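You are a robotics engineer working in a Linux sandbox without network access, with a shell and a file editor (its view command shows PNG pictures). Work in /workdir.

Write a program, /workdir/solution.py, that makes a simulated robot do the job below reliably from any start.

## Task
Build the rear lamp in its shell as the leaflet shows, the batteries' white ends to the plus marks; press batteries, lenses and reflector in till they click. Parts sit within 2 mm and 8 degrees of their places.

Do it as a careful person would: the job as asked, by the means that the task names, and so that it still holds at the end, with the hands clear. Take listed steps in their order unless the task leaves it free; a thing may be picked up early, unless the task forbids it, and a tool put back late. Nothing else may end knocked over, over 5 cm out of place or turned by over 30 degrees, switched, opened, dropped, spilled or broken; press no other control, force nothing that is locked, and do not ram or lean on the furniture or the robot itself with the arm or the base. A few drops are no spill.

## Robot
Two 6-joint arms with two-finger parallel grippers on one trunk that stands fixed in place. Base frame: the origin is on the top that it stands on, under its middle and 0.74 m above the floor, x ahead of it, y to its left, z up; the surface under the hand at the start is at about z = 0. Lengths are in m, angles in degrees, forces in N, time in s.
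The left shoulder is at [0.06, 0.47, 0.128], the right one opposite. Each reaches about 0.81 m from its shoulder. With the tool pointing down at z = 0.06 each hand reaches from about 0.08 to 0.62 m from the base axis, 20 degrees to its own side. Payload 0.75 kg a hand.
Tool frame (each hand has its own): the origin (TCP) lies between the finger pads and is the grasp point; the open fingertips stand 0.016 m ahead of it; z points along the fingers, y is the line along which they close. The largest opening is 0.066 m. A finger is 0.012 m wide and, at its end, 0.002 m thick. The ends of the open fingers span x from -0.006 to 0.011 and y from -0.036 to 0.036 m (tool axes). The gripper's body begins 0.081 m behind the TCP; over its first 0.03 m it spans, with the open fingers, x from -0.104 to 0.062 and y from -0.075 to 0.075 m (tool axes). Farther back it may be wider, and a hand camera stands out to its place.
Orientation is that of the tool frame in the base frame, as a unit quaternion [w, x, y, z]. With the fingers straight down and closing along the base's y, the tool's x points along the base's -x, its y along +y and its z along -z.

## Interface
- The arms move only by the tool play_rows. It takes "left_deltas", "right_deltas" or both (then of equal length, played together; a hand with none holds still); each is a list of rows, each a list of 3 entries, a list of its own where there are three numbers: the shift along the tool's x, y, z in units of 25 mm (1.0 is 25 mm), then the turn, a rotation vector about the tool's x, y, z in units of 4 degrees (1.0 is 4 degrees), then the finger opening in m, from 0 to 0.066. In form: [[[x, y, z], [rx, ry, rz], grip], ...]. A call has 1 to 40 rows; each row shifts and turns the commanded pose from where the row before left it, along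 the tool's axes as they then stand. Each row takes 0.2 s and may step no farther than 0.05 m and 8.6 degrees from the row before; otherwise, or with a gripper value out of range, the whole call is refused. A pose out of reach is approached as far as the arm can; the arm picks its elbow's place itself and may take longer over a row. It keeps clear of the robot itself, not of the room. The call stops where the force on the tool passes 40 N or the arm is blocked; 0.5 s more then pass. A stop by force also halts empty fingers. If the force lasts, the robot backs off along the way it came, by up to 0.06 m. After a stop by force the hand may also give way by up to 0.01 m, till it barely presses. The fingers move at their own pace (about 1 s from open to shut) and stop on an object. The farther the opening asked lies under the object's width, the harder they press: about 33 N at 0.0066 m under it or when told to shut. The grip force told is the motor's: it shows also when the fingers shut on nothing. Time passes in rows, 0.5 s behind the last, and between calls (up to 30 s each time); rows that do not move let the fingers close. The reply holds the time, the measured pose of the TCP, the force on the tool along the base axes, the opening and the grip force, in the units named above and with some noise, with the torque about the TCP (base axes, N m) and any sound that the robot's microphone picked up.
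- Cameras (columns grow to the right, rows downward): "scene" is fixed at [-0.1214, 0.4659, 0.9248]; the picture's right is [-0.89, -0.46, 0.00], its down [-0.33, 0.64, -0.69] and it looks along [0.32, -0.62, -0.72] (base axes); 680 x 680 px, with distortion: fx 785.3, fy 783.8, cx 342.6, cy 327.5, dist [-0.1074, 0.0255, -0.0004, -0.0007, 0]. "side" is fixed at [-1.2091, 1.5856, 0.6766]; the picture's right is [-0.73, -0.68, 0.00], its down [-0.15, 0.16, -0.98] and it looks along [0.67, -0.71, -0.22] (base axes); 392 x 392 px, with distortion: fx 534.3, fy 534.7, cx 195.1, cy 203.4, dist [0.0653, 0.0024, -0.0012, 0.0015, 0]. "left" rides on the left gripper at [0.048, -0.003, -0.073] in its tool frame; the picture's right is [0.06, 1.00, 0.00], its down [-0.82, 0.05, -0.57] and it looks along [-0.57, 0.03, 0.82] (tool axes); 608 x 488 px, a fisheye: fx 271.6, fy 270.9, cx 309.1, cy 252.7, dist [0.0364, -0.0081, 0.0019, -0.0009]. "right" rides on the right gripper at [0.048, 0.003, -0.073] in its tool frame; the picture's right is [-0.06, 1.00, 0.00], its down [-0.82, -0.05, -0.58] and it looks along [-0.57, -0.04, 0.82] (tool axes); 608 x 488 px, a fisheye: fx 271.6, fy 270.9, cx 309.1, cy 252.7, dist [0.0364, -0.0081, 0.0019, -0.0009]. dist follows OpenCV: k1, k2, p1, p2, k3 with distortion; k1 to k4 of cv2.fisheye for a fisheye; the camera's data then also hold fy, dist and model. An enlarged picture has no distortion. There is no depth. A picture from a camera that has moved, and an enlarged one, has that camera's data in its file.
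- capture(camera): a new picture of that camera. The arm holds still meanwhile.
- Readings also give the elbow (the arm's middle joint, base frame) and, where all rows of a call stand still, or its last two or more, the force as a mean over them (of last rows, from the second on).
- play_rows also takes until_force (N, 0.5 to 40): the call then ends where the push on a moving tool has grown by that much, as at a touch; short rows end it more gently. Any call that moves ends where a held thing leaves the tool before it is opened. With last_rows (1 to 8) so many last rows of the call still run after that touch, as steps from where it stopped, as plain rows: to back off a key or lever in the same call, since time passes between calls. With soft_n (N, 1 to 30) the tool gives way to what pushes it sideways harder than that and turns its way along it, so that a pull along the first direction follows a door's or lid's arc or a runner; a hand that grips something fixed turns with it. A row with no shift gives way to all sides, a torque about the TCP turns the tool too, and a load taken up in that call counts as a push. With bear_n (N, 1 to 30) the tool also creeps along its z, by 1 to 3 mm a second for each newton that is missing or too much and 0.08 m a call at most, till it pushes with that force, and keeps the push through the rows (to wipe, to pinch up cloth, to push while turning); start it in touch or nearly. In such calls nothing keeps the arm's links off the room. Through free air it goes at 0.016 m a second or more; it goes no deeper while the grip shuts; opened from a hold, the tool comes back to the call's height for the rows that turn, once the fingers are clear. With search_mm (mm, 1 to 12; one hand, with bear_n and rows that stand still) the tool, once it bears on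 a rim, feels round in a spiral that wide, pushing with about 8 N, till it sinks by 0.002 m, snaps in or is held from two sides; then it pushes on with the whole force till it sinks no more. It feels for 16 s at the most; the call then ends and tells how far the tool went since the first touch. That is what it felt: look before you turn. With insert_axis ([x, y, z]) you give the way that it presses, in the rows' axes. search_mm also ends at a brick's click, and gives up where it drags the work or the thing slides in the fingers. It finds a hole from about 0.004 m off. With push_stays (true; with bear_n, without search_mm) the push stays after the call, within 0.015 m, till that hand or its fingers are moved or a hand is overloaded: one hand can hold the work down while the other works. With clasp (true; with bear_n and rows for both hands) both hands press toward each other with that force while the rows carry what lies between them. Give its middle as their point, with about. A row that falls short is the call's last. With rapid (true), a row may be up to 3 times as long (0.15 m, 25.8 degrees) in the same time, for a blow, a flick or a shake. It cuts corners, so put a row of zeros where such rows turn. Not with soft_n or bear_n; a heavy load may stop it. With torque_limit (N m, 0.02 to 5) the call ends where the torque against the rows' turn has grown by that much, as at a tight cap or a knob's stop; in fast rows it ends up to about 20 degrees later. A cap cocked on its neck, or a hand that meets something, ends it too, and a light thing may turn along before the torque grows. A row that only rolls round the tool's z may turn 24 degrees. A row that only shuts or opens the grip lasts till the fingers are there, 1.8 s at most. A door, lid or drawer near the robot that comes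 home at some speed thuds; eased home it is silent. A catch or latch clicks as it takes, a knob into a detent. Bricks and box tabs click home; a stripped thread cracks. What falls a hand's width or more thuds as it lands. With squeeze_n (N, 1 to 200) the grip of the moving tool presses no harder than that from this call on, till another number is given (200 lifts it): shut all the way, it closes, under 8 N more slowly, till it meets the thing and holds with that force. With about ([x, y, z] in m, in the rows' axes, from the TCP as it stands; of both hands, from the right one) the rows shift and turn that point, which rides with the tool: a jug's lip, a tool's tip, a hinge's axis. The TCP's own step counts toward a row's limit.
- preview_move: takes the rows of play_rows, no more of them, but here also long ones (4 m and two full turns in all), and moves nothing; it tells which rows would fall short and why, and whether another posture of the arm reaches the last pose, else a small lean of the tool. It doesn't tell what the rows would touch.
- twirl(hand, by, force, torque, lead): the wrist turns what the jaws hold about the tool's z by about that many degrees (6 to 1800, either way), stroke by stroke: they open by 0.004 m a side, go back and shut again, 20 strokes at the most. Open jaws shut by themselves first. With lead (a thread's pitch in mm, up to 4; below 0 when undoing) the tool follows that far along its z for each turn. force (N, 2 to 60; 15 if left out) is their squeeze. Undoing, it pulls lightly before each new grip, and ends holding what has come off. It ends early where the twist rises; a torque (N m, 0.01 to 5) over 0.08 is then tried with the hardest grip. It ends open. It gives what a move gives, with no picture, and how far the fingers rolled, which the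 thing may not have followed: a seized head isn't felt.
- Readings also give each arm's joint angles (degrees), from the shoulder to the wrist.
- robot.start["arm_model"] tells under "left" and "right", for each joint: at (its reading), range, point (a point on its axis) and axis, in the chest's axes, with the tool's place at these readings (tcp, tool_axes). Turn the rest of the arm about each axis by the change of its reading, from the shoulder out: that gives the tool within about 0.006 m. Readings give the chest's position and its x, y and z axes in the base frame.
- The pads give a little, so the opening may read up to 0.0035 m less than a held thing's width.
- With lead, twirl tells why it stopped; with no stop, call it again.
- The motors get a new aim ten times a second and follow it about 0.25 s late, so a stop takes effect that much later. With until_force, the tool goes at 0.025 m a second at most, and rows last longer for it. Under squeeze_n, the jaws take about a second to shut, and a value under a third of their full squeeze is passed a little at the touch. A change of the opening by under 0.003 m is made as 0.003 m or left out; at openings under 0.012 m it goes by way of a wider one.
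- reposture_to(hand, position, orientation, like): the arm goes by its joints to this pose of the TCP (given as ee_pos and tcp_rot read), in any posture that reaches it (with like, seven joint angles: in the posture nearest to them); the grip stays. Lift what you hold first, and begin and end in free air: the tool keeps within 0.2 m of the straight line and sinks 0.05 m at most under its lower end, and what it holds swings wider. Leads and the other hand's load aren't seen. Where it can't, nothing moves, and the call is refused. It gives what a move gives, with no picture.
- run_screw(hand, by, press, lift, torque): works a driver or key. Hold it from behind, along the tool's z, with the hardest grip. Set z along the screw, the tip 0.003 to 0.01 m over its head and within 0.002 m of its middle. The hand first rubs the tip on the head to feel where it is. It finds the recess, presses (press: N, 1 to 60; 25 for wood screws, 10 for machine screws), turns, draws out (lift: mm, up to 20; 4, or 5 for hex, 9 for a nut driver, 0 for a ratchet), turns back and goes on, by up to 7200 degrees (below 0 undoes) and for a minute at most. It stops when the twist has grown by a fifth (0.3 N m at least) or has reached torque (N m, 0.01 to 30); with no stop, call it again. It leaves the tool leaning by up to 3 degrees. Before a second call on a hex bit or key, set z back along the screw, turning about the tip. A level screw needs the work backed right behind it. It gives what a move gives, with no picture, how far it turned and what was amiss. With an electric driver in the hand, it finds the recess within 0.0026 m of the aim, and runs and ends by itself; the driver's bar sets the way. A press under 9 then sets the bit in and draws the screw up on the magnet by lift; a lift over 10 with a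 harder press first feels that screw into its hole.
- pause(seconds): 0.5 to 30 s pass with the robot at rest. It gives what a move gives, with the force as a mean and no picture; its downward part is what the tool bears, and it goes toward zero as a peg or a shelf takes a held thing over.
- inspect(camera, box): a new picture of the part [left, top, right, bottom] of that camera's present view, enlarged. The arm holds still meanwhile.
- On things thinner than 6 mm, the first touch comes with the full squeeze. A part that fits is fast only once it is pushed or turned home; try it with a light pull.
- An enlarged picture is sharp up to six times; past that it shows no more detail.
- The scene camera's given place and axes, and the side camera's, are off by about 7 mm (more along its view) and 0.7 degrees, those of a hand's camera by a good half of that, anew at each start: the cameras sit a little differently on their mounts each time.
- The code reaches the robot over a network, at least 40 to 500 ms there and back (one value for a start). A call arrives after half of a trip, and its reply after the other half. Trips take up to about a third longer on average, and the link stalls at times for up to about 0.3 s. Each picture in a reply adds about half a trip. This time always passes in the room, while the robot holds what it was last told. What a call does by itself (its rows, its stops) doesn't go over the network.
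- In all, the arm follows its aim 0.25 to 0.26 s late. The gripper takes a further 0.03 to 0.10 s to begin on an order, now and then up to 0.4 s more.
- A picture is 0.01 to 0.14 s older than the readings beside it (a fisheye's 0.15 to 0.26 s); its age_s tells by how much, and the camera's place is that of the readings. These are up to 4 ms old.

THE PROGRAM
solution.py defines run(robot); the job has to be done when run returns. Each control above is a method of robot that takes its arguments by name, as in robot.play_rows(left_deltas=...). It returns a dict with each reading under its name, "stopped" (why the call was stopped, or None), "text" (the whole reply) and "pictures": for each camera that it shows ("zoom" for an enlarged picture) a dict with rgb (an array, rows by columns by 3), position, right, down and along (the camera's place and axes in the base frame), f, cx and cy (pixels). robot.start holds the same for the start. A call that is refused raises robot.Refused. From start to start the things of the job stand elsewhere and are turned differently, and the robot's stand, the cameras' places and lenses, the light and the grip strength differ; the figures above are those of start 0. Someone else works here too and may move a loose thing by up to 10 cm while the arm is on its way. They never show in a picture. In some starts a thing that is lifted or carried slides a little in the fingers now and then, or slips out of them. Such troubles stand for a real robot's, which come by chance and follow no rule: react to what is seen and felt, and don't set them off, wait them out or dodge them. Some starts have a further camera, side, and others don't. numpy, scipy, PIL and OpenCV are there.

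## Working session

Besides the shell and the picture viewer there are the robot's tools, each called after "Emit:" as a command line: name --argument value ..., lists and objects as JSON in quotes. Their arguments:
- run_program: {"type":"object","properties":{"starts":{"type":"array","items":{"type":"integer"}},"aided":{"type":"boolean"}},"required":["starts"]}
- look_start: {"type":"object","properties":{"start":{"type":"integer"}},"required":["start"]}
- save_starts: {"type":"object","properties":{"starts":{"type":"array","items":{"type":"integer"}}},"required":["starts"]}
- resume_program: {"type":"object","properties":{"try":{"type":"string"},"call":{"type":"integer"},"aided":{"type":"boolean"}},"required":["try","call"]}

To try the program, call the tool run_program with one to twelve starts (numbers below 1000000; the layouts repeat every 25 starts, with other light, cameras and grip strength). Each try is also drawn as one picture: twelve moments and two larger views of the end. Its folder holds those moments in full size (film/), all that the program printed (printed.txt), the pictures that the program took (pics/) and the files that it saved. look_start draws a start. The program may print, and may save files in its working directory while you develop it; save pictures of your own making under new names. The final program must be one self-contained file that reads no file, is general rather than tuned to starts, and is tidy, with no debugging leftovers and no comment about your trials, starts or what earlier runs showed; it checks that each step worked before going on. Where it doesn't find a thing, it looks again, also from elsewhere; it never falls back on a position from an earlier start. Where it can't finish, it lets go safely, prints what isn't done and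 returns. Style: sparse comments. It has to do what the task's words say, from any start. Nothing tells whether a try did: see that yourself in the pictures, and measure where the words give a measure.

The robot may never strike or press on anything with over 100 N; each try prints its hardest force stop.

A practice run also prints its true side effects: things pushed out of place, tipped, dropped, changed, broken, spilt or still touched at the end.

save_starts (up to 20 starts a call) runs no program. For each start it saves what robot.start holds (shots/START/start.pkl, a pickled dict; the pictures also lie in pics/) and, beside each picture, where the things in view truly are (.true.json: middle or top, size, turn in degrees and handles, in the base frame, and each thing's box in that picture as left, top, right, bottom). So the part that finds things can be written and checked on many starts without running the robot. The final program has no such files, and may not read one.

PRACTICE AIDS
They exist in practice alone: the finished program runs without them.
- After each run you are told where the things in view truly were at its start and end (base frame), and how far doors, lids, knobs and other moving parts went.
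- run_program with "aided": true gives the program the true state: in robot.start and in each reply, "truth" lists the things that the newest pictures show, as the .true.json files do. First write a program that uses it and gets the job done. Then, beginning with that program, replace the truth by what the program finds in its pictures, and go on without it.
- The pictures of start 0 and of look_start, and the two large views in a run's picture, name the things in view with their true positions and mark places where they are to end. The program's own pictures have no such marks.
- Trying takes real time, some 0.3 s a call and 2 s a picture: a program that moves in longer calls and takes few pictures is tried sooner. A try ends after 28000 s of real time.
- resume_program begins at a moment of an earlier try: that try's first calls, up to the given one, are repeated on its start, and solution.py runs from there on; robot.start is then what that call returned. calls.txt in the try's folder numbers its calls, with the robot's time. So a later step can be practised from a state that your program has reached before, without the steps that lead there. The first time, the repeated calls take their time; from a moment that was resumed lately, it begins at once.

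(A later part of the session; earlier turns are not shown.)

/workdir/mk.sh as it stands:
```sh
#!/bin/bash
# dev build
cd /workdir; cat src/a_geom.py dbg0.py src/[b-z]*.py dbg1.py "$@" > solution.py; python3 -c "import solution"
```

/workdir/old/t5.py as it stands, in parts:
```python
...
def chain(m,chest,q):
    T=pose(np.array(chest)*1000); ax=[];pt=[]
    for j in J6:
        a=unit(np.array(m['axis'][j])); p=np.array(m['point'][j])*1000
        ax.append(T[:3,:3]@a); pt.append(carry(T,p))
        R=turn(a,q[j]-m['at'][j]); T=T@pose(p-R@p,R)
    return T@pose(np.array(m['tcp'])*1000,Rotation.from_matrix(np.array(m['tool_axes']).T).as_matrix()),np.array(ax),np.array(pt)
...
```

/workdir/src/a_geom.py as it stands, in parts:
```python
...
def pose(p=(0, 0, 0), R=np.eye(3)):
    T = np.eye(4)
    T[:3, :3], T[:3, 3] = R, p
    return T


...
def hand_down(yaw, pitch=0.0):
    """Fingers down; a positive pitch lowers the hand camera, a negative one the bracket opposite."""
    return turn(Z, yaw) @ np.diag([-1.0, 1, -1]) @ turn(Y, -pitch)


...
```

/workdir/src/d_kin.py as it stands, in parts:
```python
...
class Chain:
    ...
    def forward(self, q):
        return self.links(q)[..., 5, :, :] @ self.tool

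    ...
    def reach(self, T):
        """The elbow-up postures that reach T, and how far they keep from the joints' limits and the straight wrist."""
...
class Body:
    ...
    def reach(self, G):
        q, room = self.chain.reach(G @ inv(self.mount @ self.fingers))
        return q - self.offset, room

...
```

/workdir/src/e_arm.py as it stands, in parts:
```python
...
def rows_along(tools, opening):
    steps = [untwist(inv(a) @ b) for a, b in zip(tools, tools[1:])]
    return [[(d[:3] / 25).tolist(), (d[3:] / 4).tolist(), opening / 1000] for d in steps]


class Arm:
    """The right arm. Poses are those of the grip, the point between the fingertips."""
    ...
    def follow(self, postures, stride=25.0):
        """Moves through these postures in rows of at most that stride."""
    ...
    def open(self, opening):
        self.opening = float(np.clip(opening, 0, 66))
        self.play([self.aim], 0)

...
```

Emit:
run_program --starts '[12,13,14,0,1,3,6,8]' --aided true

```text
start 12: the program ran to its end; ended at 987 s after 548 calls; force stops 0; side effects: none; picture: runs/029_start12/film.png
truly, at the start (base frame, m): circuit board middle [0.125, -0.085, 0.006], turned -61.0 degrees; mirror cup middle [0.359, -0.06, 0.009], turned -65.0 degrees; mirror cup middle [0.244, -0.188, 0.009], turned 83.0 degrees; lamp button middle [0.354, -0.134, 0.01], turned 161.0 degrees; battery middle [0.232, -0.297, 0.009], turned -59.0 degrees; side lens middle [0.416, -0.401, 0.007], turned 71.0 degrees; battery middle [0.222, -0.364, 0.009], turned -98.0 degrees; side lens middle [0.415, -0.201, 0.007], turned 97.0 degrees; lamp lens middle [0.115, -0.29, 0.011], turned 152.0 degrees; reflector middle [0.431, -0.054, 0.015], turned 128.0 degrees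; lamp shell middle [0.33, -0.26, 0.012], turned -90.0 degrees; new jockey wheel middle [0.238, 0.305, 0.015], turned -90.0 degrees; leaflet middle [0.62, -0.267, 0.133], turned -88.0 degrees; sixteen-tooth cog middle [0.168, 0.66, 0.021], turned -90.0 degrees; new jockey wheel middle [0.238, 0.22, 0.015], turned -90.0 degrees; cage plate middle [0.44, 0.172, 0.014], turned -90.0 degrees
truly, at the end (base frame, m): circuit board middle [0.344, -0.259, 0.018], turned -90.0 degrees; mirror cup middle [0.345, -0.237, 0.019], turned 131.0 degrees; lamp button middle [0.345, -0.259, 0.027], turned -168.0 degrees; side lens middle [0.33, -0.198, 0.018], turned 90.0 degrees; battery middle [0.317, -0.235, 0.017], turned -90.0 degrees; side lens middle [0.33, -0.321, 0.018], turned -90.0 degrees; lamp lens middle [0.344, -0.26, 0.018], turned 90.0 degrees; reflector middle [0.317, -0.26, 0.018], turned -90.0 degrees; lamp shell middle [0.33, -0.26, 0.012], turned -90.0 degrees; leaflet middle [0.62, -0.267, 0.133], turned -88.0 degrees; scrap tray middle [0.295, 0.032, 0.011], turned -90.0 degrees; worn jockey wheel middle [0.47, 0.003, 0.003], turned -90.0 degrees; new jockey wheel middle [0.238, 0.305, 0.015], turned -90.0 degrees; sixteen-tooth cog middle [0.168, 0.66, 0.021], turned -90.0 degrees; new jockey wheel middle [0.238, 0.22, 0.015], turned -90.0 degrees; worn jockey wheel middle [0.47, 0.065, 0.003], turned -90.0 degrees
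The rear lamp is built.

start 13: the program ran to its end; ended at 1007 s after 622 calls; force stops 0; side effects: none; picture: runs/029_start13/film.png
truly, at the start (base frame, m): circuit board middle [0.165, -0.224, 0.008], turned 62.0 degrees; mirror cup middle [0.334, -0.497, 0.005], turned -72.0 degrees; mirror cup middle [0.314, -0.372, 0.009], turned 91.0 degrees; lamp button middle [0.259, -0.156, 0.01], turned -134.0 degrees; battery middle [0.233, -0.337, 0.009], turned -93.0 degrees; side lens middle [0.456, -0.227, 0.007], turned -30.0 degrees; battery middle [0.25, -0.276, 0.009], turned -100.0 degrees; side lens middle [0.164, -0.12, 0.003], turned -91.0 degrees; lamp lens middle [0.353, -0.039, 0.015], turned 96.0 degrees; reflector middle [0.429, -0.331, 0.015], turned -103.0 degrees; scrap tray middle [0.295, 0.082, 0.011], turned -90.0 degrees; thumb nut middle [0.277, 0.188, 0.013], turned -90.0 degrees; worn jockey wheel middle [0.47, 0.053, 0.003], turned -90.0 degrees; thumb nut middle [0.222, 0.188, 0.013], turned -90.0 degrees; lamp shell middle [0.33, -0.21, 0.012], turned -90.0 degrees; worn jockey wheel middle [0.47, 0.115, 0.003], turned -90.0 degrees
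truly, at the end (base frame, m): circuit board middle [0.344, -0.21, 0.018], turned -90.0 degrees; mirror cup middle [0.345, -0.232, 0.019], turned -173.0 degrees; mirror cup middle [0.344, -0.188, 0.019], turned -164.0 degrees; lamp button middle [0.344, -0.21, 0.027], turned -88.0 degrees; battery middle [0.317, -0.185, 0.017], turned -90.0 degrees; side lens middle [0.331, -0.148, 0.018], turned 90.0 degrees; battery middle [0.317, -0.234, 0.016], turned -90.0 degrees; side lens middle [0.331, -0.271, 0.018], turned -90.0 degrees; lamp lens middle [0.344, -0.209, 0.018], turned 90.0 degrees; reflector middle [0.317, -0.209, 0.018], turned 90.0 degrees; lamp shell middle [0.331, -0.209, 0.012], turned -90.0 degrees; new jockey wheel middle [0.238, 0.355, 0.015], turned -90.0 degrees; new jockey wheel middle [0.238, 0.27, 0.015], turned -90.0 degrees; leaflet middle [0.603, -0.245, 0.133], turned -93.0 degrees; scrap tray middle [0.295, 0.082, 0.011], turned -90.0 degrees; thumb nut middle [0.277, 0.188, 0.013], turned -90.0 degrees
The rear lamp is built.

start 14: the program ran to its end; ended at 1029 s after 501 calls; force stops 0; side effects: none; picture: runs/029_start14/film.png
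truly, at the start (base frame, m): circuit board middle [0.103, -0.235, 0.006], turned 113.0 degrees; mirror cup middle [0.291, 0.001, 0.007], turned -57.0 degrees; mirror cup middle [0.265, -0.042, 0.009], turned -126.0 degrees; lamp button middle [0.249, -0.187, 0.01], turned -27.0 degrees; battery middle [0.346, -0.347, 0.009], turned -98.0 degrees; side lens middle [0.428, -0.255, 0.007], turned 33.0 degrees; battery middle [0.313, -0.341, 0.009], turned -84.0 degrees; side lens middle [0.508, -0.003, 0.003], turned 78.0 degrees; lamp lens middle [0.423, -0.118, 0.015], turned -91.0 degrees; reflector middle [0.296, -0.085, 0.015], turned -180.0 degrees; scrap tray middle [0.295, 0.082, 0.011], turned -90.0 degrees; thumb nut middle [0.277, 0.188, 0.013], turned -90.0 degrees; worn jockey wheel middle [0.47, 0.053, 0.003], turned -90.0 degrees; thumb nut middle [0.222, 0.188, 0.013], turned -90.0 degrees; lamp shell middle [0.33, -0.21, 0.012], turned -90.0 degrees; worn jockey wheel middle [0.47, 0.115, 0.003], turned -90.0 degrees
truly, at the end (base frame, m): circuit board middle [0.344, -0.209, 0.018], turned -90.0 degrees; mirror cup middle [0.344, -0.188, 0.019], turned -44.0 degrees; mirror cup middle [0.344, -0.232, 0.019], turned 10.0 degrees; lamp button middle [0.344, -0.209, 0.027], turned -41.0 degrees; battery middle [0.317, -0.185, 0.016], turned -90.0 degrees; side lens middle [0.428, -0.255, 0.007], turned 33.0 degrees; battery middle [0.317, -0.234, 0.017], turned -90.0 degrees; side lens middle [0.508, -0.003, 0.003], turned 78.0 degrees; lamp lens middle [0.344, -0.209, 0.018], turned -90.0 degrees; reflector middle [0.317, -0.209, 0.018], turned -90.0 degrees; lamp shell middle [0.331, -0.209, 0.012], turned -90.0 degrees; new jockey wheel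 middle [0.238, 0.355, 0.015], turned -90.0 degrees; new jockey wheel middle [0.238, 0.27, 0.015], turned -90.0 degrees; leaflet middle [0.594, -0.269, 0.133], turned -92.0 degrees; thumb nut middle [0.277, 0.188, 0.013], turned -90.0 degrees; scrap tray middle [0.295, 0.082, 0.011], turned -90.0 degrees
Trying again: the mirror cup has gone.
Trying again: the side lens is out of reach.
Trying again: the side lens is out of reach.
Trying again: the side lens is out of reach.
Trying again: the side lens is out of reach.
Trying again: the side lens is out of reach.
Trying again: the side lens is out of reach.
Trying again: the side lens is out of reach.
Trying again: the side lens is out of reach.
Trying again: the side lens is out of reach.
Trying again: the side lens is out of reach.
Stopped: the side lens cannot be fitted. Not fitted: side lens, side lens.

start 0: the program ran to its end; ended at 937 s after 543 calls; force stops 0; side effects: none; picture: runs/029_start0/film.png
truly, at the start (base frame, m): circuit board middle [0.253, -0.012, 0.013], turned -26.0 degrees; mirror cup middle [0.438, -0.322, 0.009], turned 26.0 degrees; mirror cup middle [0.179, -0.326, 0.005], turned 88.0 degrees; lamp button middle [0.076, -0.182, 0.006], turned -29.0 degrees; battery middle [0.219, -0.313, 0.009], turned -84.0 degrees; side lens middle [0.474, -0.04, 0.006], turned 0.0 degrees; battery middle [0.353, -0.329, 0.009], turned -89.0 degrees; side lens middle [0.297, -0.357, 0.007], turned -84.0 degrees; lamp lens middle [0.385, -0.08, 0.015], turned -17.0 degrees; reflector middle [0.146, -0.24, 0.011], turned -67.0 degrees; new jockey wheel middle [0.238, 0.355, 0.015], turned -90.0 degrees; lamp shell middle [0.33, -0.21, 0.012], turned -90.0 degrees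; cage plate middle [0.44, 0.222, 0.014], turned -90.0 degrees; new jockey wheel middle [0.238, 0.27, 0.015], turned -90.0 degrees; leaflet middle [0.629, 0.25, 0.133], turned -90.0 degrees; folded orange t-shirt middle [0.122, -0.713, 0.052], turned -180.0 degrees
truly, at the end (base frame, m): circuit board middle [0.344, -0.21, 0.018], turned -90.0 degrees; lamp button middle [0.344, -0.21, 0.027], turned -44.0 degrees; side lens middle [0.33, -0.271, 0.018], turned -90.0 degrees; side lens middle [0.33, -0.148, 0.018], turned 90.0 degrees; lamp lens middle [0.344, -0.21, 0.018], turned -90.0 degrees; reflector middle [0.317, -0.21, 0.018], turned -90.0 degrees; lamp shell middle [0.33, -0.21, 0.012], turned -90.0 degrees; new jockey wheel middle [0.238, 0.355, 0.015], turned -90.0 degrees; leaflet middle [0.619, -0.235, 0.133], turned -94.0 degrees; scrap tray middle [0.295, 0.082, 0.011], turned -90.0 degrees; worn jockey wheel middle [0.47, 0.053, 0.003], turned -90.0 degrees; cage plate middle [0.44, 0.222, 0.014], turned -90.0 degrees; new jockey wheel middle [0.238, 0.27, 0.015], turned -90.0 degrees; leaflet middle [0.629, 0.25, 0.133], turned -90.0 degrees; thumb nut middle [0.277, 0.188, 0.013], turned -90.0 degrees; worn jockey wheel middle [0.47, 0.115, 0.003], turned -90.0 degrees
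The rear lamp is built.

start 1: the program ran to its end; ended at 1041 s after 518 calls; force stops 0; side effects: none; picture: runs/029_start1/film.png
truly, at the start (base frame, m): circuit board middle [0.19, -0.066, 0.01], turned -119.0 degrees; mirror cup middle [0.458, -0.4, 0.009], turned 3.0 degrees; mirror cup middle [0.389, -0.328, 0.009], turned 46.0 degrees; lamp button middle [0.367, -0.384, 0.01], turned 140.0 degrees; battery middle [0.334, -0.344, 0.009], turned -82.0 degrees; side lens middle [0.36, 0.001, 0.006], turned 90.0 degrees; battery middle [0.249, -0.269, 0.009], turned -81.0 degrees; side lens middle [0.264, -0.064, 0.007], turned 0.0 degrees; lamp lens middle [0.19, -0.161, 0.015], turned -168.0 degrees; reflector middle [0.301, -0.459, 0.013], turned 100.0 degrees; lamp shell middle [0.33, -0.21, 0.012], turned -90.0 degrees; new jockey wheel middle [0.238, 0.355, 0.015], turned -90.0 degrees; leaflet middle [0.614, -0.245, 0.133], turned -95.0 degrees; cage plate middle [0.44, 0.222, 0.014], turned -90.0 degrees; new jockey wheel middle [0.238, 0.27, 0.015], turned -90.0 degrees; leaflet middle [0.629, 0.25, 0.133], turned -90.0 degrees
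truly, at the end (base frame, m): circuit board middle [0.344, -0.209, 0.018], turned -90.0 degrees; mirror cup middle [0.344, -0.231, 0.019], turned 121.0 degrees; mirror cup middle [0.345, -0.187, 0.019], turned -151.0 degrees; lamp button middle [0.345, -0.209, 0.027], turned 79.0 degrees; battery middle [0.317, -0.185, 0.016], turned -90.0 degrees; side lens middle [0.331, -0.148, 0.018], turned 90.0 degrees; battery middle [0.317, -0.234, 0.016], turned -90.0 degrees; side lens middle [0.331, -0.271, 0.018], turned -90.0 degrees; lamp lens middle [0.344, -0.209, 0.018], turned 90.0 degrees; reflector middle [0.317, -0.209, 0.018], turned 90.0 degrees; lamp shell middle [0.331, -0.209, 0.012], turned -90.0 degrees; leaflet middle [0.614, -0.245, 0.133], turned -95.0 degrees; new jockey wheel middle [0.238, 0.355, 0.015], turned -90.0 degrees; scrap tray middle [0.295, 0.082, 0.011], turned -90.0 degrees; worn jockey wheel middle [0.47, 0.053, 0.003], turned -90.0 degrees; cage plate middle [0.44, 0.222, 0.014], turned -90.0 degrees
Trying again: something is in the way of the fingers.
The rear lamp is built.

start 3: the program ran to its end; ended at 983 s after 559 calls; force stops 0; side effects: none; picture: runs/029_start3/film.png
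truly, at the start (base frame, m): circuit board middle [0.217, -0.177, 0.01], turned 11.0 degrees; mirror cup middle [0.272, -0.503, 0.005], turned -94.0 degrees; mirror cup middle [0.14, -0.242, 0.005], turned 171.0 degrees; lamp button middle [0.176, -0.027, 0.006], turned 91.0 degrees; battery middle [0.218, -0.355, 0.014], turned -90.0 degrees; side lens middle [0.096, -0.131, 0.003], turned -174.0 degrees; battery middle [0.257, -0.247, 0.009], turned -119.0 degrees; side lens middle [0.245, -0.119, 0.007], turned -3.0 degrees; lamp lens middle [0.431, 0.021, 0.016], turned -139.0 degrees; reflector middle [0.38, -0.41, 0.015], turned -63.0 degrees; scrap tray middle [0.295, 0.082, 0.011], turned -90.0 degrees; thumb nut middle [0.277, 0.188, 0.013], turned -90.0 degrees; worn jockey wheel middle [0.47, 0.053, 0.003], turned -90.0 degrees; lamp shell middle [0.33, -0.21, 0.012], turned -90.0 degrees; thumb nut middle [0.222, 0.188, 0.013], turned -90.0 degrees; worn jockey wheel middle [0.47, 0.115, 0.003], turned -90.0 degrees
truly, at the end (base frame, m): circuit board middle [0.345, -0.209, 0.018], turned -90.0 degrees; mirror cup middle [0.345, -0.187, 0.019], turned 25.0 degrees; mirror cup middle [0.345, -0.231, 0.019], turned -161.0 degrees; lamp button middle [0.345, -0.21, 0.027], turned 56.0 degrees; battery middle [0.317, -0.185, 0.016], turned -90.0 degrees; side lens middle [0.331, -0.148, 0.018], turned 90.0 degrees; battery middle [0.317, -0.234, 0.017], turned -90.0 degrees; side lens middle [0.331, -0.271, 0.018], turned -90.0 degrees; lamp lens middle [0.344, -0.209, 0.018], turned 90.0 degrees; reflector middle [0.317, -0.209, 0.018], turned -90.0 degrees; lamp shell middle [0.331, -0.209, 0.012], turned -90.0 degrees; new jockey wheel middle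 [0.238, 0.355, 0.015], turned -90.0 degrees; new jockey wheel middle [0.238, 0.27, 0.015], turned -90.0 degrees; leaflet middle [0.605, -0.224, 0.133], turned -87.0 degrees; thumb nut middle [0.277, 0.188, 0.013], turned -90.0 degrees; scrap tray middle [0.295, 0.082, 0.011], turned -90.0 degrees
Trying again: the button has gone.
The rear lamp is built.

start 6: the program ran to its end; ended at 1005 s after 612 calls; force stops 0; side effects: none; picture: runs/029_start6/film.png
truly, at the start (base frame, m): circuit board middle [0.205, -0.034, 0.01], turned 38.0 degrees; mirror cup middle [0.391, -0.229, 0.009], turned -144.0 degrees; mirror cup middle [0.122, -0.089, 0.005], turned 42.0 degrees; lamp button middle [0.245, -0.326, 0.01], turned -89.0 degrees; battery middle [0.218, -0.364, 0.014], turned -90.0 degrees; side lens middle [0.259, -0.256, 0.007], turned 61.0 degrees; battery middle [0.315, -0.363, 0.009], turned -113.0 degrees; side lens middle [0.261, -0.187, 0.007], turned 42.0 degrees; lamp lens middle [0.419, -0.131, 0.015], turned -95.0 degrees; reflector middle [0.051, -0.276, 0.011], turned 97.0 degrees; new jockey wheel middle [0.238, 0.355, 0.015], turned -90.0 degrees; lamp shell middle [0.33, -0.21, 0.012], turned -90.0 degrees; cage plate middle [0.44, 0.222, 0.014], turned -90.0 degrees; new jockey wheel middle [0.238, 0.27, 0.015], turned -90.0 degrees; leaflet middle [0.629, 0.25, 0.133], turned -90.0 degrees; folded orange t-shirt middle [0.122, -0.713, 0.052], turned -180.0 degrees
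truly, at the end (base frame, m): circuit board middle [0.344, -0.209, 0.018], turned -90.0 degrees; mirror cup middle [0.345, -0.231, 0.019], turned -170.0 degrees; mirror cup middle [0.345, -0.187, 0.019], turned -25.0 degrees; lamp button middle [0.344, -0.209, 0.027], turned -180.0 degrees; battery middle [0.317, -0.185, 0.017], turned -90.0 degrees; side lens middle [0.33, -0.148, 0.018], turned 90.0 degrees; battery middle [0.317, -0.234, 0.016], turned -90.0 degrees; side lens middle [0.33, -0.271, 0.018], turned -90.0 degrees; lamp lens middle [0.344, -0.21, 0.018], turned -90.0 degrees; reflector middle [0.317, -0.21, 0.018], turned -90.0 degrees; lamp shell middle [0.33, -0.21, 0.012], turned -90.0 degrees; leaflet middle [0.586, -0.268, 0.133], turned -89.0 degrees; new jockey wheel middle [0.238, 0.355, 0.015], turned -90.0 degrees; scrap tray middle [0.295, 0.082, 0.011], turned -90.0 degrees; worn jockey wheel middle [0.47, 0.053, 0.003], turned -90.0 degrees; cage plate middle [0.44, 0.222, 0.014], turned -90.0 degrees
The rear lamp is built.

start 8: the program ran to its end; ended at 1459 s after 643 calls; force stops 0; side effects: none; picture: runs/029_start8/film.png
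truly, at the start (base frame, m): circuit board middle [0.106, -0.172, 0.006], turned 168.0 degrees; mirror cup middle [0.229, -0.358, 0.009], turned 55.0 degrees; mirror cup middle [0.396, 0.071, 0.005], turned -45.0 degrees; lamp button middle [0.255, -0.097, 0.01], turned 28.0 degrees; battery middle [0.237, -0.293, 0.009], turned -89.0 degrees; side lens middle [0.25, -0.216, 0.007], turned 19.0 degrees; battery middle [0.278, -0.367, 0.009], turned -90.0 degrees; side lens middle [0.131, -0.05, 0.003], turned -120.0 degrees; lamp lens middle [0.425, -0.38, 0.015], turned 81.0 degrees; reflector middle [0.108, -0.312, 0.011], turned 114.0 degrees; new jockey wheel middle [0.238, 0.355, 0.015], turned -90.0 degrees; lamp shell middle [0.33, -0.21, 0.012], turned -90.0 degrees; cage plate middle [0.44, 0.222, 0.014], turned -90.0 degrees; new jockey wheel middle [0.238, 0.27, 0.015], turned -90.0 degrees; leaflet middle [0.629, 0.25, 0.133], turned -90.0 degrees; folded orange t-shirt middle [0.122, -0.713, 0.052], turned -180.0 degrees
truly, at the end (base frame, m): circuit board middle [0.344, -0.209, 0.018], turned -90.0 degrees; mirror cup middle [0.344, -0.187, 0.019], turned -110.0 degrees; mirror cup middle [0.344, -0.231, 0.019], turned 1.0 degrees; lamp button middle [0.344, -0.209, 0.027], turned 179.0 degrees; battery middle [0.317, -0.234, 0.017], turned -90.0 degrees; side lens middle [0.33, -0.271, 0.018], turned -90.0 degrees; battery middle [0.317, -0.185, 0.016], turned -90.0 degrees; side lens middle [0.046, -0.076, 0.003], turned -121.0 degrees; lamp lens middle [0.344, -0.21, 0.018], turned -90.0 degrees; reflector middle [0.317, -0.21, 0.018], turned -90.0 degrees; lamp shell middle [0.33, -0.21, 0.012], turned -90.0 degrees; leaflet middle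 [0.613, -0.219, 0.133], turned -87.0 degrees; new jockey wheel middle [0.238, 0.355, 0.015], turned -90.0 degrees; scrap tray middle [0.295, 0.082, 0.011], turned -90.0 degrees; worn jockey wheel middle [0.47, 0.053, 0.003], turned -90.0 degrees; cage plate middle [0.44, 0.222, 0.014], turned -90.0 degrees
Trying again: the side lens is out of reach.
Trying again: the side lens is out of reach.
Trying again: the side lens is out of reach.
Trying again: the side lens is out of reach.
Trying again: the side lens is out of reach.
Trying again: the side lens is out of reach.
Trying again: the side lens is out of reach.
Trying again: the side lens is out of reach.
Trying again: the side lens is out of reach.
Trying again: the side lens is out of reach.
Stopped: the side lens cannot be fitted. Not fitted: side lens.
```

```bash
cd /workdir && python3 lg.py 029 | sed 's/ pv!//g' | cut -c1-2000; grep -n "restage\|side lens" runs/029_start14/log.txt | cut -c1-220 | head -20;  grep -n "restage\|side lens" runs/029_start8/log.txt | cut -c1-220 | head -30
```

```text
== 029_start0
........ ? |  19 circuit board c1.34 t8. o.72 w10.6.. ODD [('boar', [12, 0, 21], 0)] e0.5 ODD []. ? ? pv |  29 mirror cup c1.21 t14 o.72 w13.7.. e0.1.. ? |  40 mirror cup c0.01 t0. o.71 w13.7.. ODD [('cup', [12, 20, 20], 0)] e0.2 ODD [].. ? pv |  51 button c0.02 t0. o.74 w10.3.. e0.1.. ? |  62 battery c0.01 t2. o.66 w9.10.. snap. ? pv |  71 battery c0.67 t13 o.53 w9.10.. snap..... ? |  87 lamp lens c0.16 t1. o.60 w22.8.. e0.7 snap. ? pv |  96 reflector c0.85 t10 o.58 w23.2.. e7.5 TIGHT 0.76 [-0.24 -0.16  0.41 -0.0.. e1.4. snap. ? | 112 side lens c4.57 t36 o.70 w38.4.. e0.6. snap. ? ? | 125 side lens c8.93 t39 pv restage 0.27 4.84 o.77 w38.4 ? ? | 130 side lens c5.09 t45 o.65 w38.4... e0.6. snap. END 934.20.
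   shell [0.52 0.62 0.74] fitted [0.6  0.61 0.66] held [0.45 0.57 0.69] fingers ['0.92'] low 241
== 029_start1
........ ? |  19 circuit board c0.95 t7. o.78 w10.7.. e0.4. ? |  28 mirror cup c0.09 t5. o.77 w14.4.. e0.1.. ? |  39 mirror cup c0.00 t0. o.74 w14.4.. e0.1.. ? |  50 button c0.01 t0. o.76 w10.4.. e0.1.. ? ? pv |  62 battery c0.07 t1. o.57 w9.20.. e0.1 snap. ? ? |  73 battery c0.02 t1. o.57 w9.20.. e0.1 snap..... ? |  90 lamp lens c0.05 t3. o.60 w22.9.. e1.1 snap. ? pv |  99 reflector c1.34 t7. o.60 w22.9.. e1.4. snap. ? ? | 110 side lens c5.15 t44 o.69 w38.1.. e0.8. snap. ? | 122 side lens c3.88 t32 o.76 !!123 something is in the way of the fingers!! ? | 124 side lens c21.14 t39 restage 22.45 4.85 o.72 w38.1... e0.3. snap. END 1037.00.
   shell [0.49 0.62 0.75] fitted [0.63 0.65 0.7 ] held [0.52 0.59 0.7 ] fingers ['0.92'] low 216
== 029_start12
........ ? |  19 circuit board c0.37 t10 o.73 w10.8.. e0.2. ? |  28 mirror cup c0.01 t0. o.68 w14.4.. e0.1.. ? |  39 mirror cup c0.01 t0. o.67 w14.4.. e0.1.. ? |  50 button c0.00 t0. o.79 w10.4...... e0.1.. ? ? pv |  70 battery c0.43 t7. o.68 w9.00.. e0.1 snap. ? pv |  80 battery c1.23 t17 o.57 w9.00.. snap..... ? pv |  96 lamp lens c2.18 t5. o.58 w23.0.. e0.7 snap. ? | 105 reflector c0.25 t2. o.65 w23.0.. e0.2. snap. ? ? | 116 side lens c5.25 t44 o.73 w38.2.. TIGHT 0.75 [ 0.24 -0.   -0.26  0.2.. e0.7. snap. ? ? | 134 side lens c4.70 t43 o.79 w38.2.. e0.6. snap. END 983.80.
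   shell [0.57 0.65 0.77] fitted [0.6  0.64 0.7 ] held [0.51 0.62 0.7 ] fingers ['0.93'] low 263
== 029_start13
........ ? pv |  19 circuit board c0.62 t5. o.79 w10.8.. e0.6. ? pv |  28 mirror cup c0.07 t0. o.77 w14.1.. ODD [('cup', [12, -22, 20], 1)] e0.0 ODD [].. ? pv |  39 mirror cup c0.07 t5. o.79 w13.7.. e0.2.. ? |  50 button c0.01 t0. o.82 w10.0.. e0.1.. ? ? pv |  62 battery c0.08 t1. o.63 w9.20.. e0.2 snap. ? pv |  72 battery c3.34 t10 o.59 w9.20.. e0.0..... snap. ? |  91 lamp lens c0.04 t0. o.73 w22.9.. e0.3 snap. ? | 100 reflector c0.02 t1. o.77 w22.9.. TIGHT 0.77 [-0.28  0.02  0.36 -0.2.. e1.6. snap. ? ? | 116 side lens c6.44 t45 restage 0.18 5.04 o.77 w38.2 ? ? | 121 side lens c5.16 t45 o.75 w38.2... e0.5. snap. ? ? | 134 side lens cinf t89 restage 0.21 4.93 o.79 w38.2 ? | 138 side lens c4.79 t43 o.75 w38.2.. e0.2.. snap. END 1004.50.
   shell [0.49 0.61 0.76] fitted [0.61 0.67 0.73] held [0.57 0.63 0.74] fingers ['0.93'] low 283
== 029_start14
........ ? pv |  19 circuit board c0.45 t10 o.77 w10.9.. e0.1. ? |  28 mirror cup c0.01 t0. o.67 w13.8.. e0.1.. ? |  39 mirror cup c0.27 t5. o.26 !! 40 the mirror cup has gone!! ? |  41 mirror cup c0.26 t9. o.75 w14.3.. e0.2.. ? |  52 button c0.01 t0. o.77 w10.4.. e0.0.. ? pv |  63 battery c0.02 t2. o.58 w9.20.. e0.5 snap. ? |  73 battery c0.02 t1. o.68 w9.20.. e1.1 snap..... ? |  90 lamp lens c0.14 t0. o.70 w23.0. e0.7 snap. ? |  97 reflector c0.12 t1. o.74 w23.0.. e0.8. snap. ? | 107 side lens cinf t91 restage inf inf !!107 the side lens is out of reach!! ? | 108 side lens cinf t90 restage inf inf !!108 the side lens is out of reach!! ? | 109 side lens cinf t90 restage inf inf !!109 the side lens is out of reach!! ? | 110 side lens cinf t90 restage inf inf !!110 the side lens is out of reach!! ? | 111 side lens cinf t90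 restage inf inf !!111 the side lens is out of reach!! ? | 112 side lens cinf t90 restage inf inf !!112 the side lens is out of reach!! ? | 113 side lens cinf t90 restage inf inf !!113 the side lens is out of reach!! ? | 114 side lens cinf t90 restage inf inf !!114 the side lens is out of reach!! ? | 115 side lens cinf t91 restage inf inf !!115 the side lens is out of reach!! ? | 116 side lens cinf t90 restage inf inf !!116 the side lens is out of reach!! END 1025.80.
   shell [0.57 0.72 0.78] fitted [0.67 0.68 0.74] held [0.58 0.61 0.69] fingers ['0.93'] low 163
== 029_start3
........ ? |  19 circuit board c0.08 t0. o.83 w10.9.. e0.5. ? pv |  28 mirror cup c0.33 t9. o.77 w13.6.. e0.1.. ? pv |  39 mirror cup c0.71 t15 o.84 w13.9.. e0.2.. ? |  50 button cinf t89 restage 0.00 4.51 o.12 !! 51 the button has gone!! x ? ? |  60 button cinf t90 restage 0.05 4.51 o.65 w10.5... ? ? |  70 button c4.48 t44 o.73 w10.5.. e0.0.. ? |  81 battery c0.03 t1. o.55 w9.00.... snap. ? pv |  94 battery c1.53 t15 o.62 w9.00.. e0.1 snap..... ? | 111 lamp lens c0.36 t11 o.61 w22.9.. e0.6 snap. ? | 120 reflector c0.60 t4. o.67 w22.9.. e0.3. snap. ? | 130 side lens c5.10 t44 o.71 w38.1.. e0.3. snap. ? | 142 side lens c4.98 t45 o.71 w38.1.. e0.4. snap. END 980.10.
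   shell [0.62 0.67 0.76] fitted [0.68 0.7  0.78] held [0.55 0.61 0.73] fingers ['0.93'] low 211
== 029_start6
........ ? |  19 circuit board c0.17 t1. o.79 w10.7.. e0.3. x ? |  28 mirror cup c0.02 t0. o.71 w13.9.. e0.1.. ? ? ? |  49 mirror cup c0.33 t9. o.76 w14.3.. e0.1.. ? pv |  60 button c0.42 t10 o.82 w10.5.. e0.1.. ? ? pv |  72 battery c0.12 t2. o.58 w9.00.. e0.4 snap. ? pv |  82 battery c4.22 t17 o.62 w9.00.. e0.2..... snap. ? | 101 lamp lens c0.54 t3. o.68 w22.7.. e2.0 snap. ? pv | 110 reflector c0.96 t14 o.58 w23.1.. e0.3. snap. ? pv | 120 side lens c9.67 t46 restage 0.15 5.32 o.70 w38.2 ? ? ? | 126 side lens c5.29 t44 o.64 w38.2.. e0.6. snap. ? pv | 138 side lens c14.31 t48 pv restage 0.01 4.88 o.70 w38.2 ? ? | 143 side lens c4.88 t44 o.68 w38.2.. e0.6. snap. END 1002.20.
   shell [0.55 0.64 0.76] fitted [0.6  0.63 0.71] held [0.55 0.62 0.74] fingers ['0.91'] low 253
== 029_start8
........ ? |  19 circuit board c3.82 t4. o.79 w10.8.. e0.4. ? |  28 mirror cup c0.64 t15 o.83 w14.1.. e0.1.. ? pv |  39 mirror cup c1.09 t15 o.84 w14.4.. e0.2.. ? |  50 button c0.00 t0. o.80 w10.1.. e0.1.. ? ? pv |  62 battery c0.25 t5. o.59 w9.10.. snap. ? pv |  71 battery c3.12 t6. o.61 w9.10.. e0.2..... snap. ? |  90 lamp lens c0.02 t0. o.67 w22.8.. e2.0 snap. ? pv |  99 reflector c2.05 t19 o.61 w23.1.. e0.3. snap. ? pv | 109 side lens c7.43 t39 restage 0.08 5.13 o.74 w38.2 ? ? | 114 side lens c5.18 t44 o.71 w38.2.. e0.4. snap. x ? ? | 129 side lens cinf t89 restage inf 4.85 !!129 the side lens is out of reach!! ? ? | 131 side lens cinf t89 restage inf 4.85 !!131 the side lens is out of reach!! ? ? | 133 side lens cinf t89 restage inf 4.85 !!133 the side lens is out of reach!! ? ? | 135 side lens cinf t90 restage inf 4.85 !!135 the side lens is out of reach!! ? ? | 137 side lens cinf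 t89 restage inf 4.85 !!137 the side lens is out of reach!! ? ? | 139 side lens cinf t89 restage inf 4.85 !!139 the side lens is out of reach!! ? ? | 141 side lens cinf t89 restage inf 4.85 !!141 the side lens is out of reach!! ? ? | 143 side lens cinf t89 restage inf 4.85 !!143 the side lens is out of reach!! ? ? | 145 side lens cinf t89 restage inf 4.85 !!145 the side lens is out of reach!! ? ? | 147 side lens cinf t89 restage inf 4.85 !!147 the side lens is out of reach!! END 1455.20.
   shell [0.56 0.65 0.77] fitted [0.57 0.67 0.72] held [0.53 0.59 0.67] fingers ['0.93'] low 200
21: 18   saw side lens [516.11  -7.16   1.87] 0.60
22: 18   saw side lens [ 434.67 -260.62    4.2 ] 0.60
419:107 side lens [515.17  -8.47   3.95] cost inf tilt 91.46
420:107   restage inf inf [[250.0, -227.0, 5.0], [409.0, -355.0, 5.0], [412.0, -75.0, 5.0]]
421:107 TROUBLE the side lens is out of reach
423:108 side lens [515.1   -8.42   3.68] cost inf tilt 90.66
424:108   restage inf inf [[252.0, -214.0, 5.0], [411.0, -355.0, 5.0], [412.0, -75.0, 5.0]]
425:108 TROUBLE the side lens is out of reach
427:109 side lens [515.1   -8.6    3.54] cost inf tilt 90.84
428:109   restage inf inf [[250.0, -197.0, 5.0], [411.0, -355.0, 5.0], [412.0, -75.0, 5.0]]
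429:109 TROUBLE the side lens is out of reach
431:110 side lens [515.23  -8.47   3.7 ] cost inf tilt 90.86
432:110   restage inf inf [[252.0, -210.0, 5.0], [410.0, -354.0, 5.0], [411.0, -75.0, 5.0]]
433:110 TROUBLE the side lens is out of reach
435:111 side lens [515.35  -8.32   3.88] cost inf tilt 90.94
436:111   restage inf inf [[252.0, -218.0, 5.0], [410.0, -355.0, 5.0], [412.0, -75.0, 5.0]]
437:111 TROUBLE the side lens is out of reach
439:112 side lens [515.21  -8.49   3.64] cost inf tilt 90.70
440:112   restage inf inf [[253.0, -208.0, 5.0], [409.0, -355.0, 5.0], [412.0, -75.0, 5.0]]
441:112 TROUBLE the side lens is out of reach
20: 18   saw side lens [ 240.08 -212.21    5.93] 0.65
21: 18   saw side lens [118.52 -48.04   4.89] 0.36
424:109 side lens [ 239.88 -212.38    6.05] cost 7.43 tilt 39.48
425:109   restage 0.08 5.13 [[322.0, -351.0, 4.0], [391.0, -345.0, 4.0], [391.0, -65.0, 4.0]]
447:114 side lens [391.55 -65.41   6.79] cost 5.18 tilt 44.54
486:123   fitted 0.70 [-0.44  0.29  2.22 -0.12  0.32  0.02] side lens
487:123   fitted 0.57 [ 1.05  0.16  0.16 -0.36 -2.63  0.16] side lens
499:125   fitted 0.71 [-1.01  0.35  2.11  0.15  1.16 -0.08] side lens
500:125   fitted 0.65 [ 0.55  0.22  1.74 -0.51 -4.28  0.14] side lens
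502:127   saw side lens [ 35.77 -74.94   7.44] 0.55
505:129 side lens [ 34.27 -74.78   2.46] cost inf tilt 89.95
507:129   restage inf 4.85 [[235.0, -211.0, 4.0], [395.0, -343.0, 4.0], [391.0, -65.0, 4.0]]
508:129 TROUBLE the side lens is out of reach
511:131 side lens [ 34.35 -74.63   2.34] cost inf tilt 89.85
513:131   restage inf 4.85 [[235.0, -214.0, 4.0], [396.0, -344.0, 4.0], [391.0, -64.0, 4.0]]
514:131 TROUBLE the side lens is out of reach
517:133 side lens [ 34.19 -74.61   2.34] cost inf tilt 89.71
519:133   restage inf 4.85 [[235.0, -214.0, 4.0], [395.0, -344.0, 4.0], [391.0, -65.0, 4.0]]
520:133 TROUBLE the side lens is out of reach
523:135 side lens [ 34.56 -74.76   3.02] cost inf tilt 90.36
525:135   restage inf 4.85 [[236.0, -211.0, 4.0], [394.0, -344.0, 4.0], [391.0, -64.0, 4.0]]
526:135 TROUBLE the side lens is out of reach
529:137 side lens [ 34.27 -74.66   2.27] cost inf tilt 89.46
531:137   restage inf 4.85 [[235.0, -212.0, 4.0], [395.0, -344.0, 4.0], [392.0, -65.0, 4.0]]
532:137 TROUBLE the side lens is out of reach
535:139 side lens [ 34.16 -74.55   2.33] cost inf tilt 89.84
537:139   restage inf 4.85 [[235.0, -213.0, 4.0], [395.0, -344.0, 4.0], [391.0, -65.0, 4.0]]
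538:139 TROUBLE the side lens is out of reach
541:141 side lens [ 34.34 -74.48   2.59] cost inf tilt 89.87
543:141   restage inf 4.85 [[235.0, -212.0, 4.0], [395.0, -344.0, 4.0], [391.0, -65.0, 4.0]]
```

View /workdir/runs/029_start8/film.png

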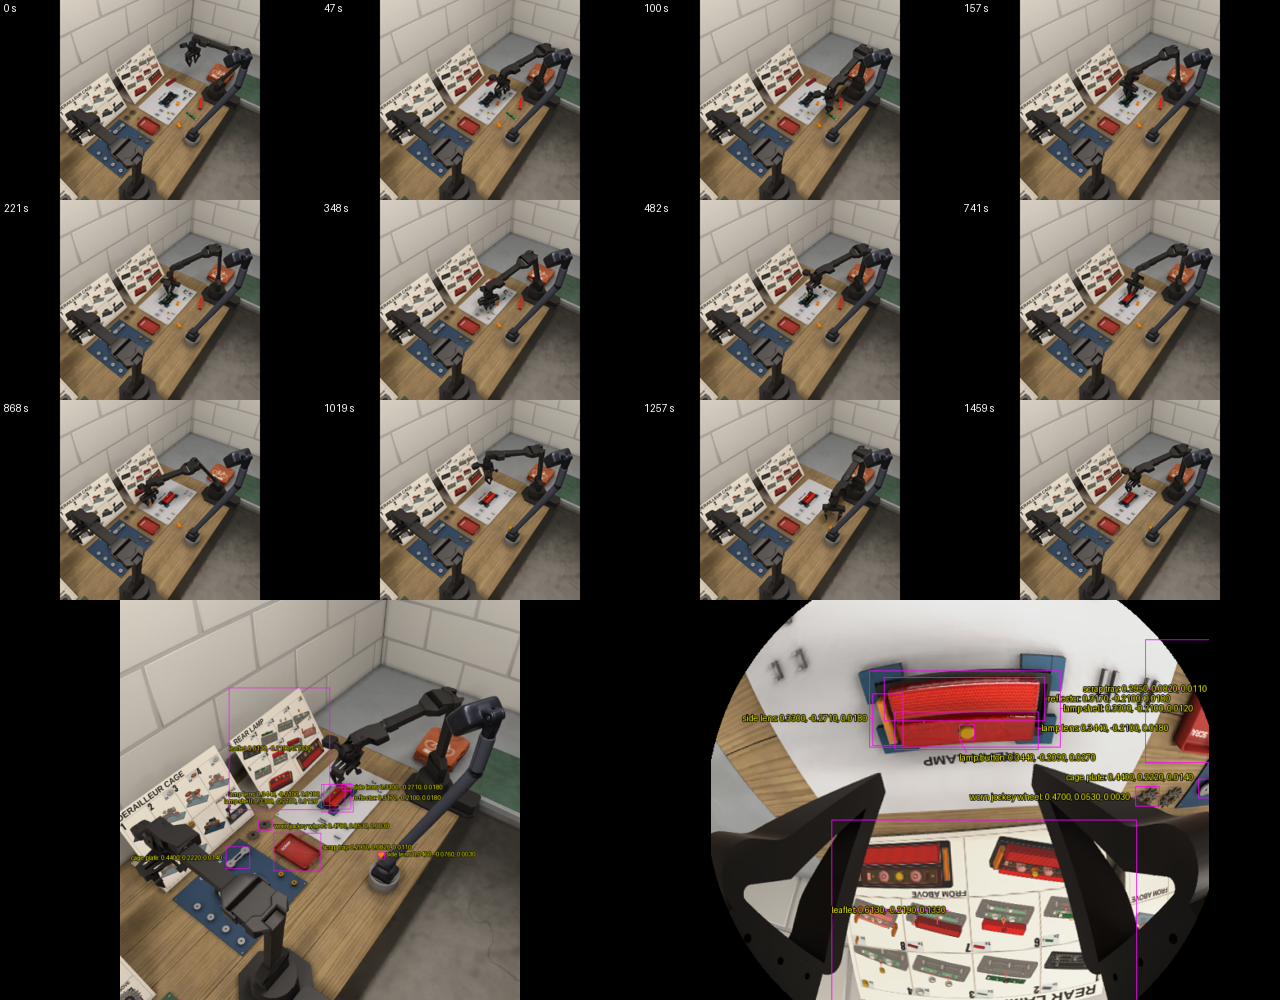

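```bash
cd /workdir && grep -h "preview" runs/029_start*/log.txt | grep "fall short" | cut -c1-220 | sort | awk 'NR%25==1' | head -8; ls x*.py u*.py | tr '\n' ' '; ls shots | tr '\n' ' '; sed -n 1,45p src/d_kin.py; cat src/g_find.py | sed -n 86,220p
```

```text
129   preview [109.65  12.5  135.56 -97.27  29.09 -49.99] right hand would fall short: row 5, 6, 7 (row 5: the arm would meet the robot's body; short by 0.018
u1.py u10.py u11.py u12.py u13.py u14.py u15.py u16.py u17.py u18.py u19.py u2.py u20.py u21.py u22.py u23.py u24.py u25.py u26.py u27.py u28.py u29.py u3.py u30.py u31.py u32.py u33.py u34.py u35.py u36.py u37.py u38.py u39.py u4.py u5.py u6.py u7.py u8.py u9.py x1.py x2.py x3.py x4.py x5.py x6.py x7.py x8.py x9.py 0 1 10 11 12 13 14 2 3 4 5 6 7 8 9 

# ---------------------------------------------------------------- kinematics

class Chain:
    """An arm's six joints as the robot's model gives them. Works on stacks of postures, too."""

    def __init__(self, start, side):
        model = start['arm_model'][side]
        self.used = [j for j, (low, high) in enumerate(model['range']) if high > low]
        chest = np.array(start['chest position'])
        self.axes = unit(np.array(model['axis'])[self.used])
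        self.points = 1000 * (np.array(model['point'])[self.used] + chest)
        self.at, self.limits = np.array(model['at'])[self.used], np.array(model['range'])[self.used]
        self.tool = pose(1000 * (np.array(model['tcp']) + chest), rigid(np.array(model['tool_axes']).T))
        self.screws = np.zeros((6, 4, 4))
        self.screws[:, :3, :3] = np.cross(np.eye(3), self.axes[:, None])
        self.screws[:, :3, 3] = np.cross(self.points, self.axes)

    def links(self, q):
        t = np.radians(q - self.at)[..., None, None]
        links = np.eye(4) + np.sin(t) * self.screws + (1 - np.cos(t)) * (self.screws @ self.screws)
        for j in range(1, 6):
            links[..., j, :, :] = links[..., j - 1, :, :] @ links[..., j, :, :]
        return links

    def forward(self, q):
        return self.links(q)[..., 5, :, :] @ self.tool

    def jacobian(self, q, point):
        links = self.links(q)
        axes = (links[..., :3, :3] @ self.axes[..., None])[..., 0]
        points = (links[..., :3, :3] @ self.points[..., None])[..., 0] + links[..., :3, 3]
        return np.concatenate([np.radians(np.cross(axes, point[..., None, :] - points)), axes], -1).swapaxes(-1, -2)

    def solve(self, T, q):
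        """The postures near q that reach T, and whether they do."""
        for _ in range(30):
            now = self.forward(q)
            miss = apart(T, now)
            if abs(miss).max() < 0.005:
                break
            J = self.jacobian(q, now[..., :3, 3])
            Jt = J.swapaxes(-1, -2)
            step = np.linalg.solve(Jt @ J + 1e-3 * np.eye(6), Jt @ miss[..., None])[..., 0]
    r, g, b = np.moveaxis(level, -1, 0)
    if colour == 'green':
        return ramp(g - r, 0.1, 0.35) * ramp(g - b, 0, 0.12)
    if colour == 'red':
        return ramp(r - g, 0.25, 0.6) * ramp(g - b - 0.6 * (r - g), 0.15, -0.1)
    if colour == 'yellow':
        return ramp(g - b, 0.5, 0.85) * ramp(r - g, 0.4, 0.28)
    return ramp(r - g, 0.22, 0.33) * ramp(g - b, 0.2, 0.4) * ramp(r - g, 0.9, 0.7)


def slopes(sheet):
    """Edge strength from 0 to 1, with twice the edge's direction as its phase."""
    gx, gy = (cv2.Sobel(sheet.level.mean(2), cv2.CV_32F, *d, scale=1 / 8) for d in ((1, 0), (0, 1)))
    return (gy + 1j * gx) ** 2 / (gx ** 2 + gy ** 2 + 0.03 ** 2)


def rings(sheet):
    """How much each point looks like the middle of a cup's rim or of the lens's hole."""
    def ring(u, v):
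        return mean_over(abs(np.hypot(u, v) - 7.4) < 1.5) * np.exp(2j * np.arctan2(v, u))

    slope = slopes(sheet)
    return sheet.match([(slope.real, lambda u, v: ring(u, v).real), (slope.imag, lambda u, v: ring(u, v).imag)], 10, [0])[0]


def patch_stencil(long, wide):
    def stencil(u, v):
        out = np.maximum(abs(u) - long, abs(v) - wide)
        return mean_over(out < 0) - mean_over((out > 3) & (out < 8))
    return stencil


def spots(sheet, kind, thorough):
    """The strength, place and turn of what may be a part of this kind."""
    long, wide = kind.patch
    if kind.colour:
        response, yaw = sheet.match([(colour_map(sheet.level, kind.colour), patch_stencil(long, wide))], long + 9,
                                    range(0, 180, 6 if long > wide else 180))
        found = sheet.peaks(response, yaw, 0.3, wide + 4, 4)
    else:
        response, yaw = sheet.match([(abs(slopes(sheet)), patch_stencil(long, wide))], long + 9, [0])
        found = sheet.peaks(np.maximum(rings(sheet), response * thorough), yaw, 0.25, 8, 6)
    return [(strength * fitness(sheet, kind, place), place, yaw) for strength, place, yaw in found]


def fitness(sheet, kind, place):
    """The lens has a hole and the reflector has none; a cup stands on bare ground, unlike a wheel's hub."""
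    distance = np.where(sheet.seen, norm(sheet.points - place, axis=2), np.inf)
    if kind.colour == 'red':
        hole = ramp(rings(sheet)[distance < 10].max(), 0.35, 0.6)
        return max(hole if kind is LENS else 1 - hole, 0.2)
    near, far = (sheet.level[abs(distance - r) < 3].mean(1) for r in (14.5, 30))
    if kind is CUP and len(near) and len(far):
        return max(ramp(np.median(near) - np.median(far), -0.3, -0.14), 0.2)
    return 1.0


def resting(kind, up, place, yaw):
    """A part that lies over that place with this direction up and its length turned by yaw."""
    T = pose(R=turn(Z, yaw) @ (turn(X, 180) if up[2] < 0 else swing(up, Z)))
    T = shifted(T, place - carry(T, kind.middle))
    return shifted(T, Z * (place[2] - kind.bottom(T)))


def lying_doubt(kind, T, shift, tilt, yaw):
    """The doubt about a part that lies on the table; it tilts about its top, which is best seen."""
    top = kind.middle + T[2, :3] * (kind.high - kind.low) / 2
    doubts = doubt((shift, shift, min(shift, 3), tilt, tilt, yaw), pose(top, T[:3, :3].T))
    doubts[5] *= not kind.round
    return doubts


def oddness(kind, T):
    """What it takes to believe that a part lies otherwise than usual."""
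    up = T[2, 2]
    return 0.0 if abs(up - kind.rests[0][2]) < 0.5 else 0.14 if up < -0.5 and kind.round else 0.07


def recognise(view, kind, spot, ground, covers, thorough):
    """The different ways that a part may lie at a spot, the best first."""
    eye, (_, place, yaw), found = view.camera[:3, 3], spot, []
    for k, up in enumerate(kind.rests if thorough else kind.rests[:1]):
        rolled = kind.round and k == 1
        for more in range(0, 360, 30) if rolled else (0,) if kind.fold <= 180 and up[2] else (0, 180):
            T = resting(kind, up, np.r_[place[:2], ground], yaw + more)
            middle = carry(T, kind.middle)
            T = shifted(T, (eye + (place - eye) * (middle[2] - eye[2]) / (place[2] - eye[2]) - middle) + 5.5 * T[:3, 2] * (kind is BATTERY))
            for shift, tilt in ((4, 5), (0.7, 3)) if kind.long else ((2.5, 6), (0.4, 9), (0.3, 2)):
                T, score = fit(kind.shape, view, T, lying_doubt(kind, T, shift, tilt, 4 * shift if rolled else 1 + shift), covers, int(800 * (1 + shift)))
            found.append(Part(kind, T, score - oddness(kind, T)))
    ways = []
    for part in by_merit(found):
        if all(angle(part.T[:3, 2], way.T[:3, 2]) > 40 or kind is BOARD for way in ways):
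            ways.append(part)
    return ways


def polish(kind, view, T, covers):
    """Fits a lying part again from many guesses near T, since it may lean on something."""
    best = fit(kind.shape, view, T, lying_doubt(kind, T, 1.5, 2, 2), covers, 3000)
    T, least = best[0], best[1] + 0.03
    spread = lying_doubt(kind, T, 4, 4, 0) if kind.long else lying_doubt(kind, T, 0.3, 12, 0)
    for d in np.random.default_rng(0).normal(size=(16, 6)):
        guess = T @ twist(spread @ d)
        found = fit(kind.shape, view, guess, lying_doubt(kind, guess, 2 if kind.long else 0.6, 4, 1), covers, 1000)
        if found[1] > least:
            best, least = found, found[1]
    return best


def by_merit(parts):
    return sorted(parts, key=lambda part: -part.merit)


def sift(found):
    """The likeliest few of each kind, each once. What lies within a larger part is likely a piece of that."""
    kept = []
    for kind in KINDS:
        larger, same = [p for p in kept if p.merit > 0.4 and not kind.long], []
        for part in (p for p in found if p.kind is kind):
            part.merit *= 0.3 if any(p.distance(part.middle) < 2 for p in larger) else 1
        for part in by_merit(p for p in found if p.kind is kind and p.merit > 0.08):
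            if len(same) < 6 and all(p.distance(part.middle) > 2 for p in same):
                same.append(part)
        kept += same
    return kept


def free_spots(view, shell, white, room):
    """Bare places on the mat with that much room all round, the roomiest first."""
    sheet = Sheet(view, shell[2, 3], white)
    r, g, b = np.moveaxis(sheet.level, 2, 0)
    bare = sheet.seen & (abs(slopes(sheet)) < 0.5) & (abs(r - b) < 0.2) & (g > np.percentile(g[sheet.seen], 90) - 0.7)
    gap = ndimage.distance_transform_edt(bare)
    return [place for _, place, _ in sheet.peaks(gap, gap, room, 25, 1)]
```

```bash
cd /workdir && cat > x10.py <<'E'

def run(robot):
    import pickle
    arm = Arm(robot); out = []
    arm.follow([arm.body.reach(pose((220, -150, 120), hand_down(0)))[0]])
    for direction in (-10, -60, -100):
        d = np.array([np.cos(np.radians(direction)), np.sin(np.radians(direction)), 0])
        for pitch in (0, 25, -25, 45):
            for yaw in range(-180, 180, 30):
                rs = np.arange(200, 39, -5.0)
                G = np.array([pose(r * d + 3 * Z, hand_down(yaw, pitch)) for r in rs])
                q, room = arm.body.reach(G)
                if room[0] < 0: continue
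                ok = np.cumprod(room > 0).astype(bool)
                tools = arm.chain.forward(np.r_[np.linspace(arm.aim, q[0], 6), q[1:][ok[1:]]])
                try: text = robot.preview_move(right_deltas=rows_along(tools, 50))['text']
                except robot.Refused as e: text = 'refused ' + str(e)
                out.append((direction, pitch, yaw, rs[ok], G[ok], q[ok], text))
    pickle.dump(out, open('post.pkl', 'wb'))
E
./mk.sh x10.py
```

```text
(no output)
```

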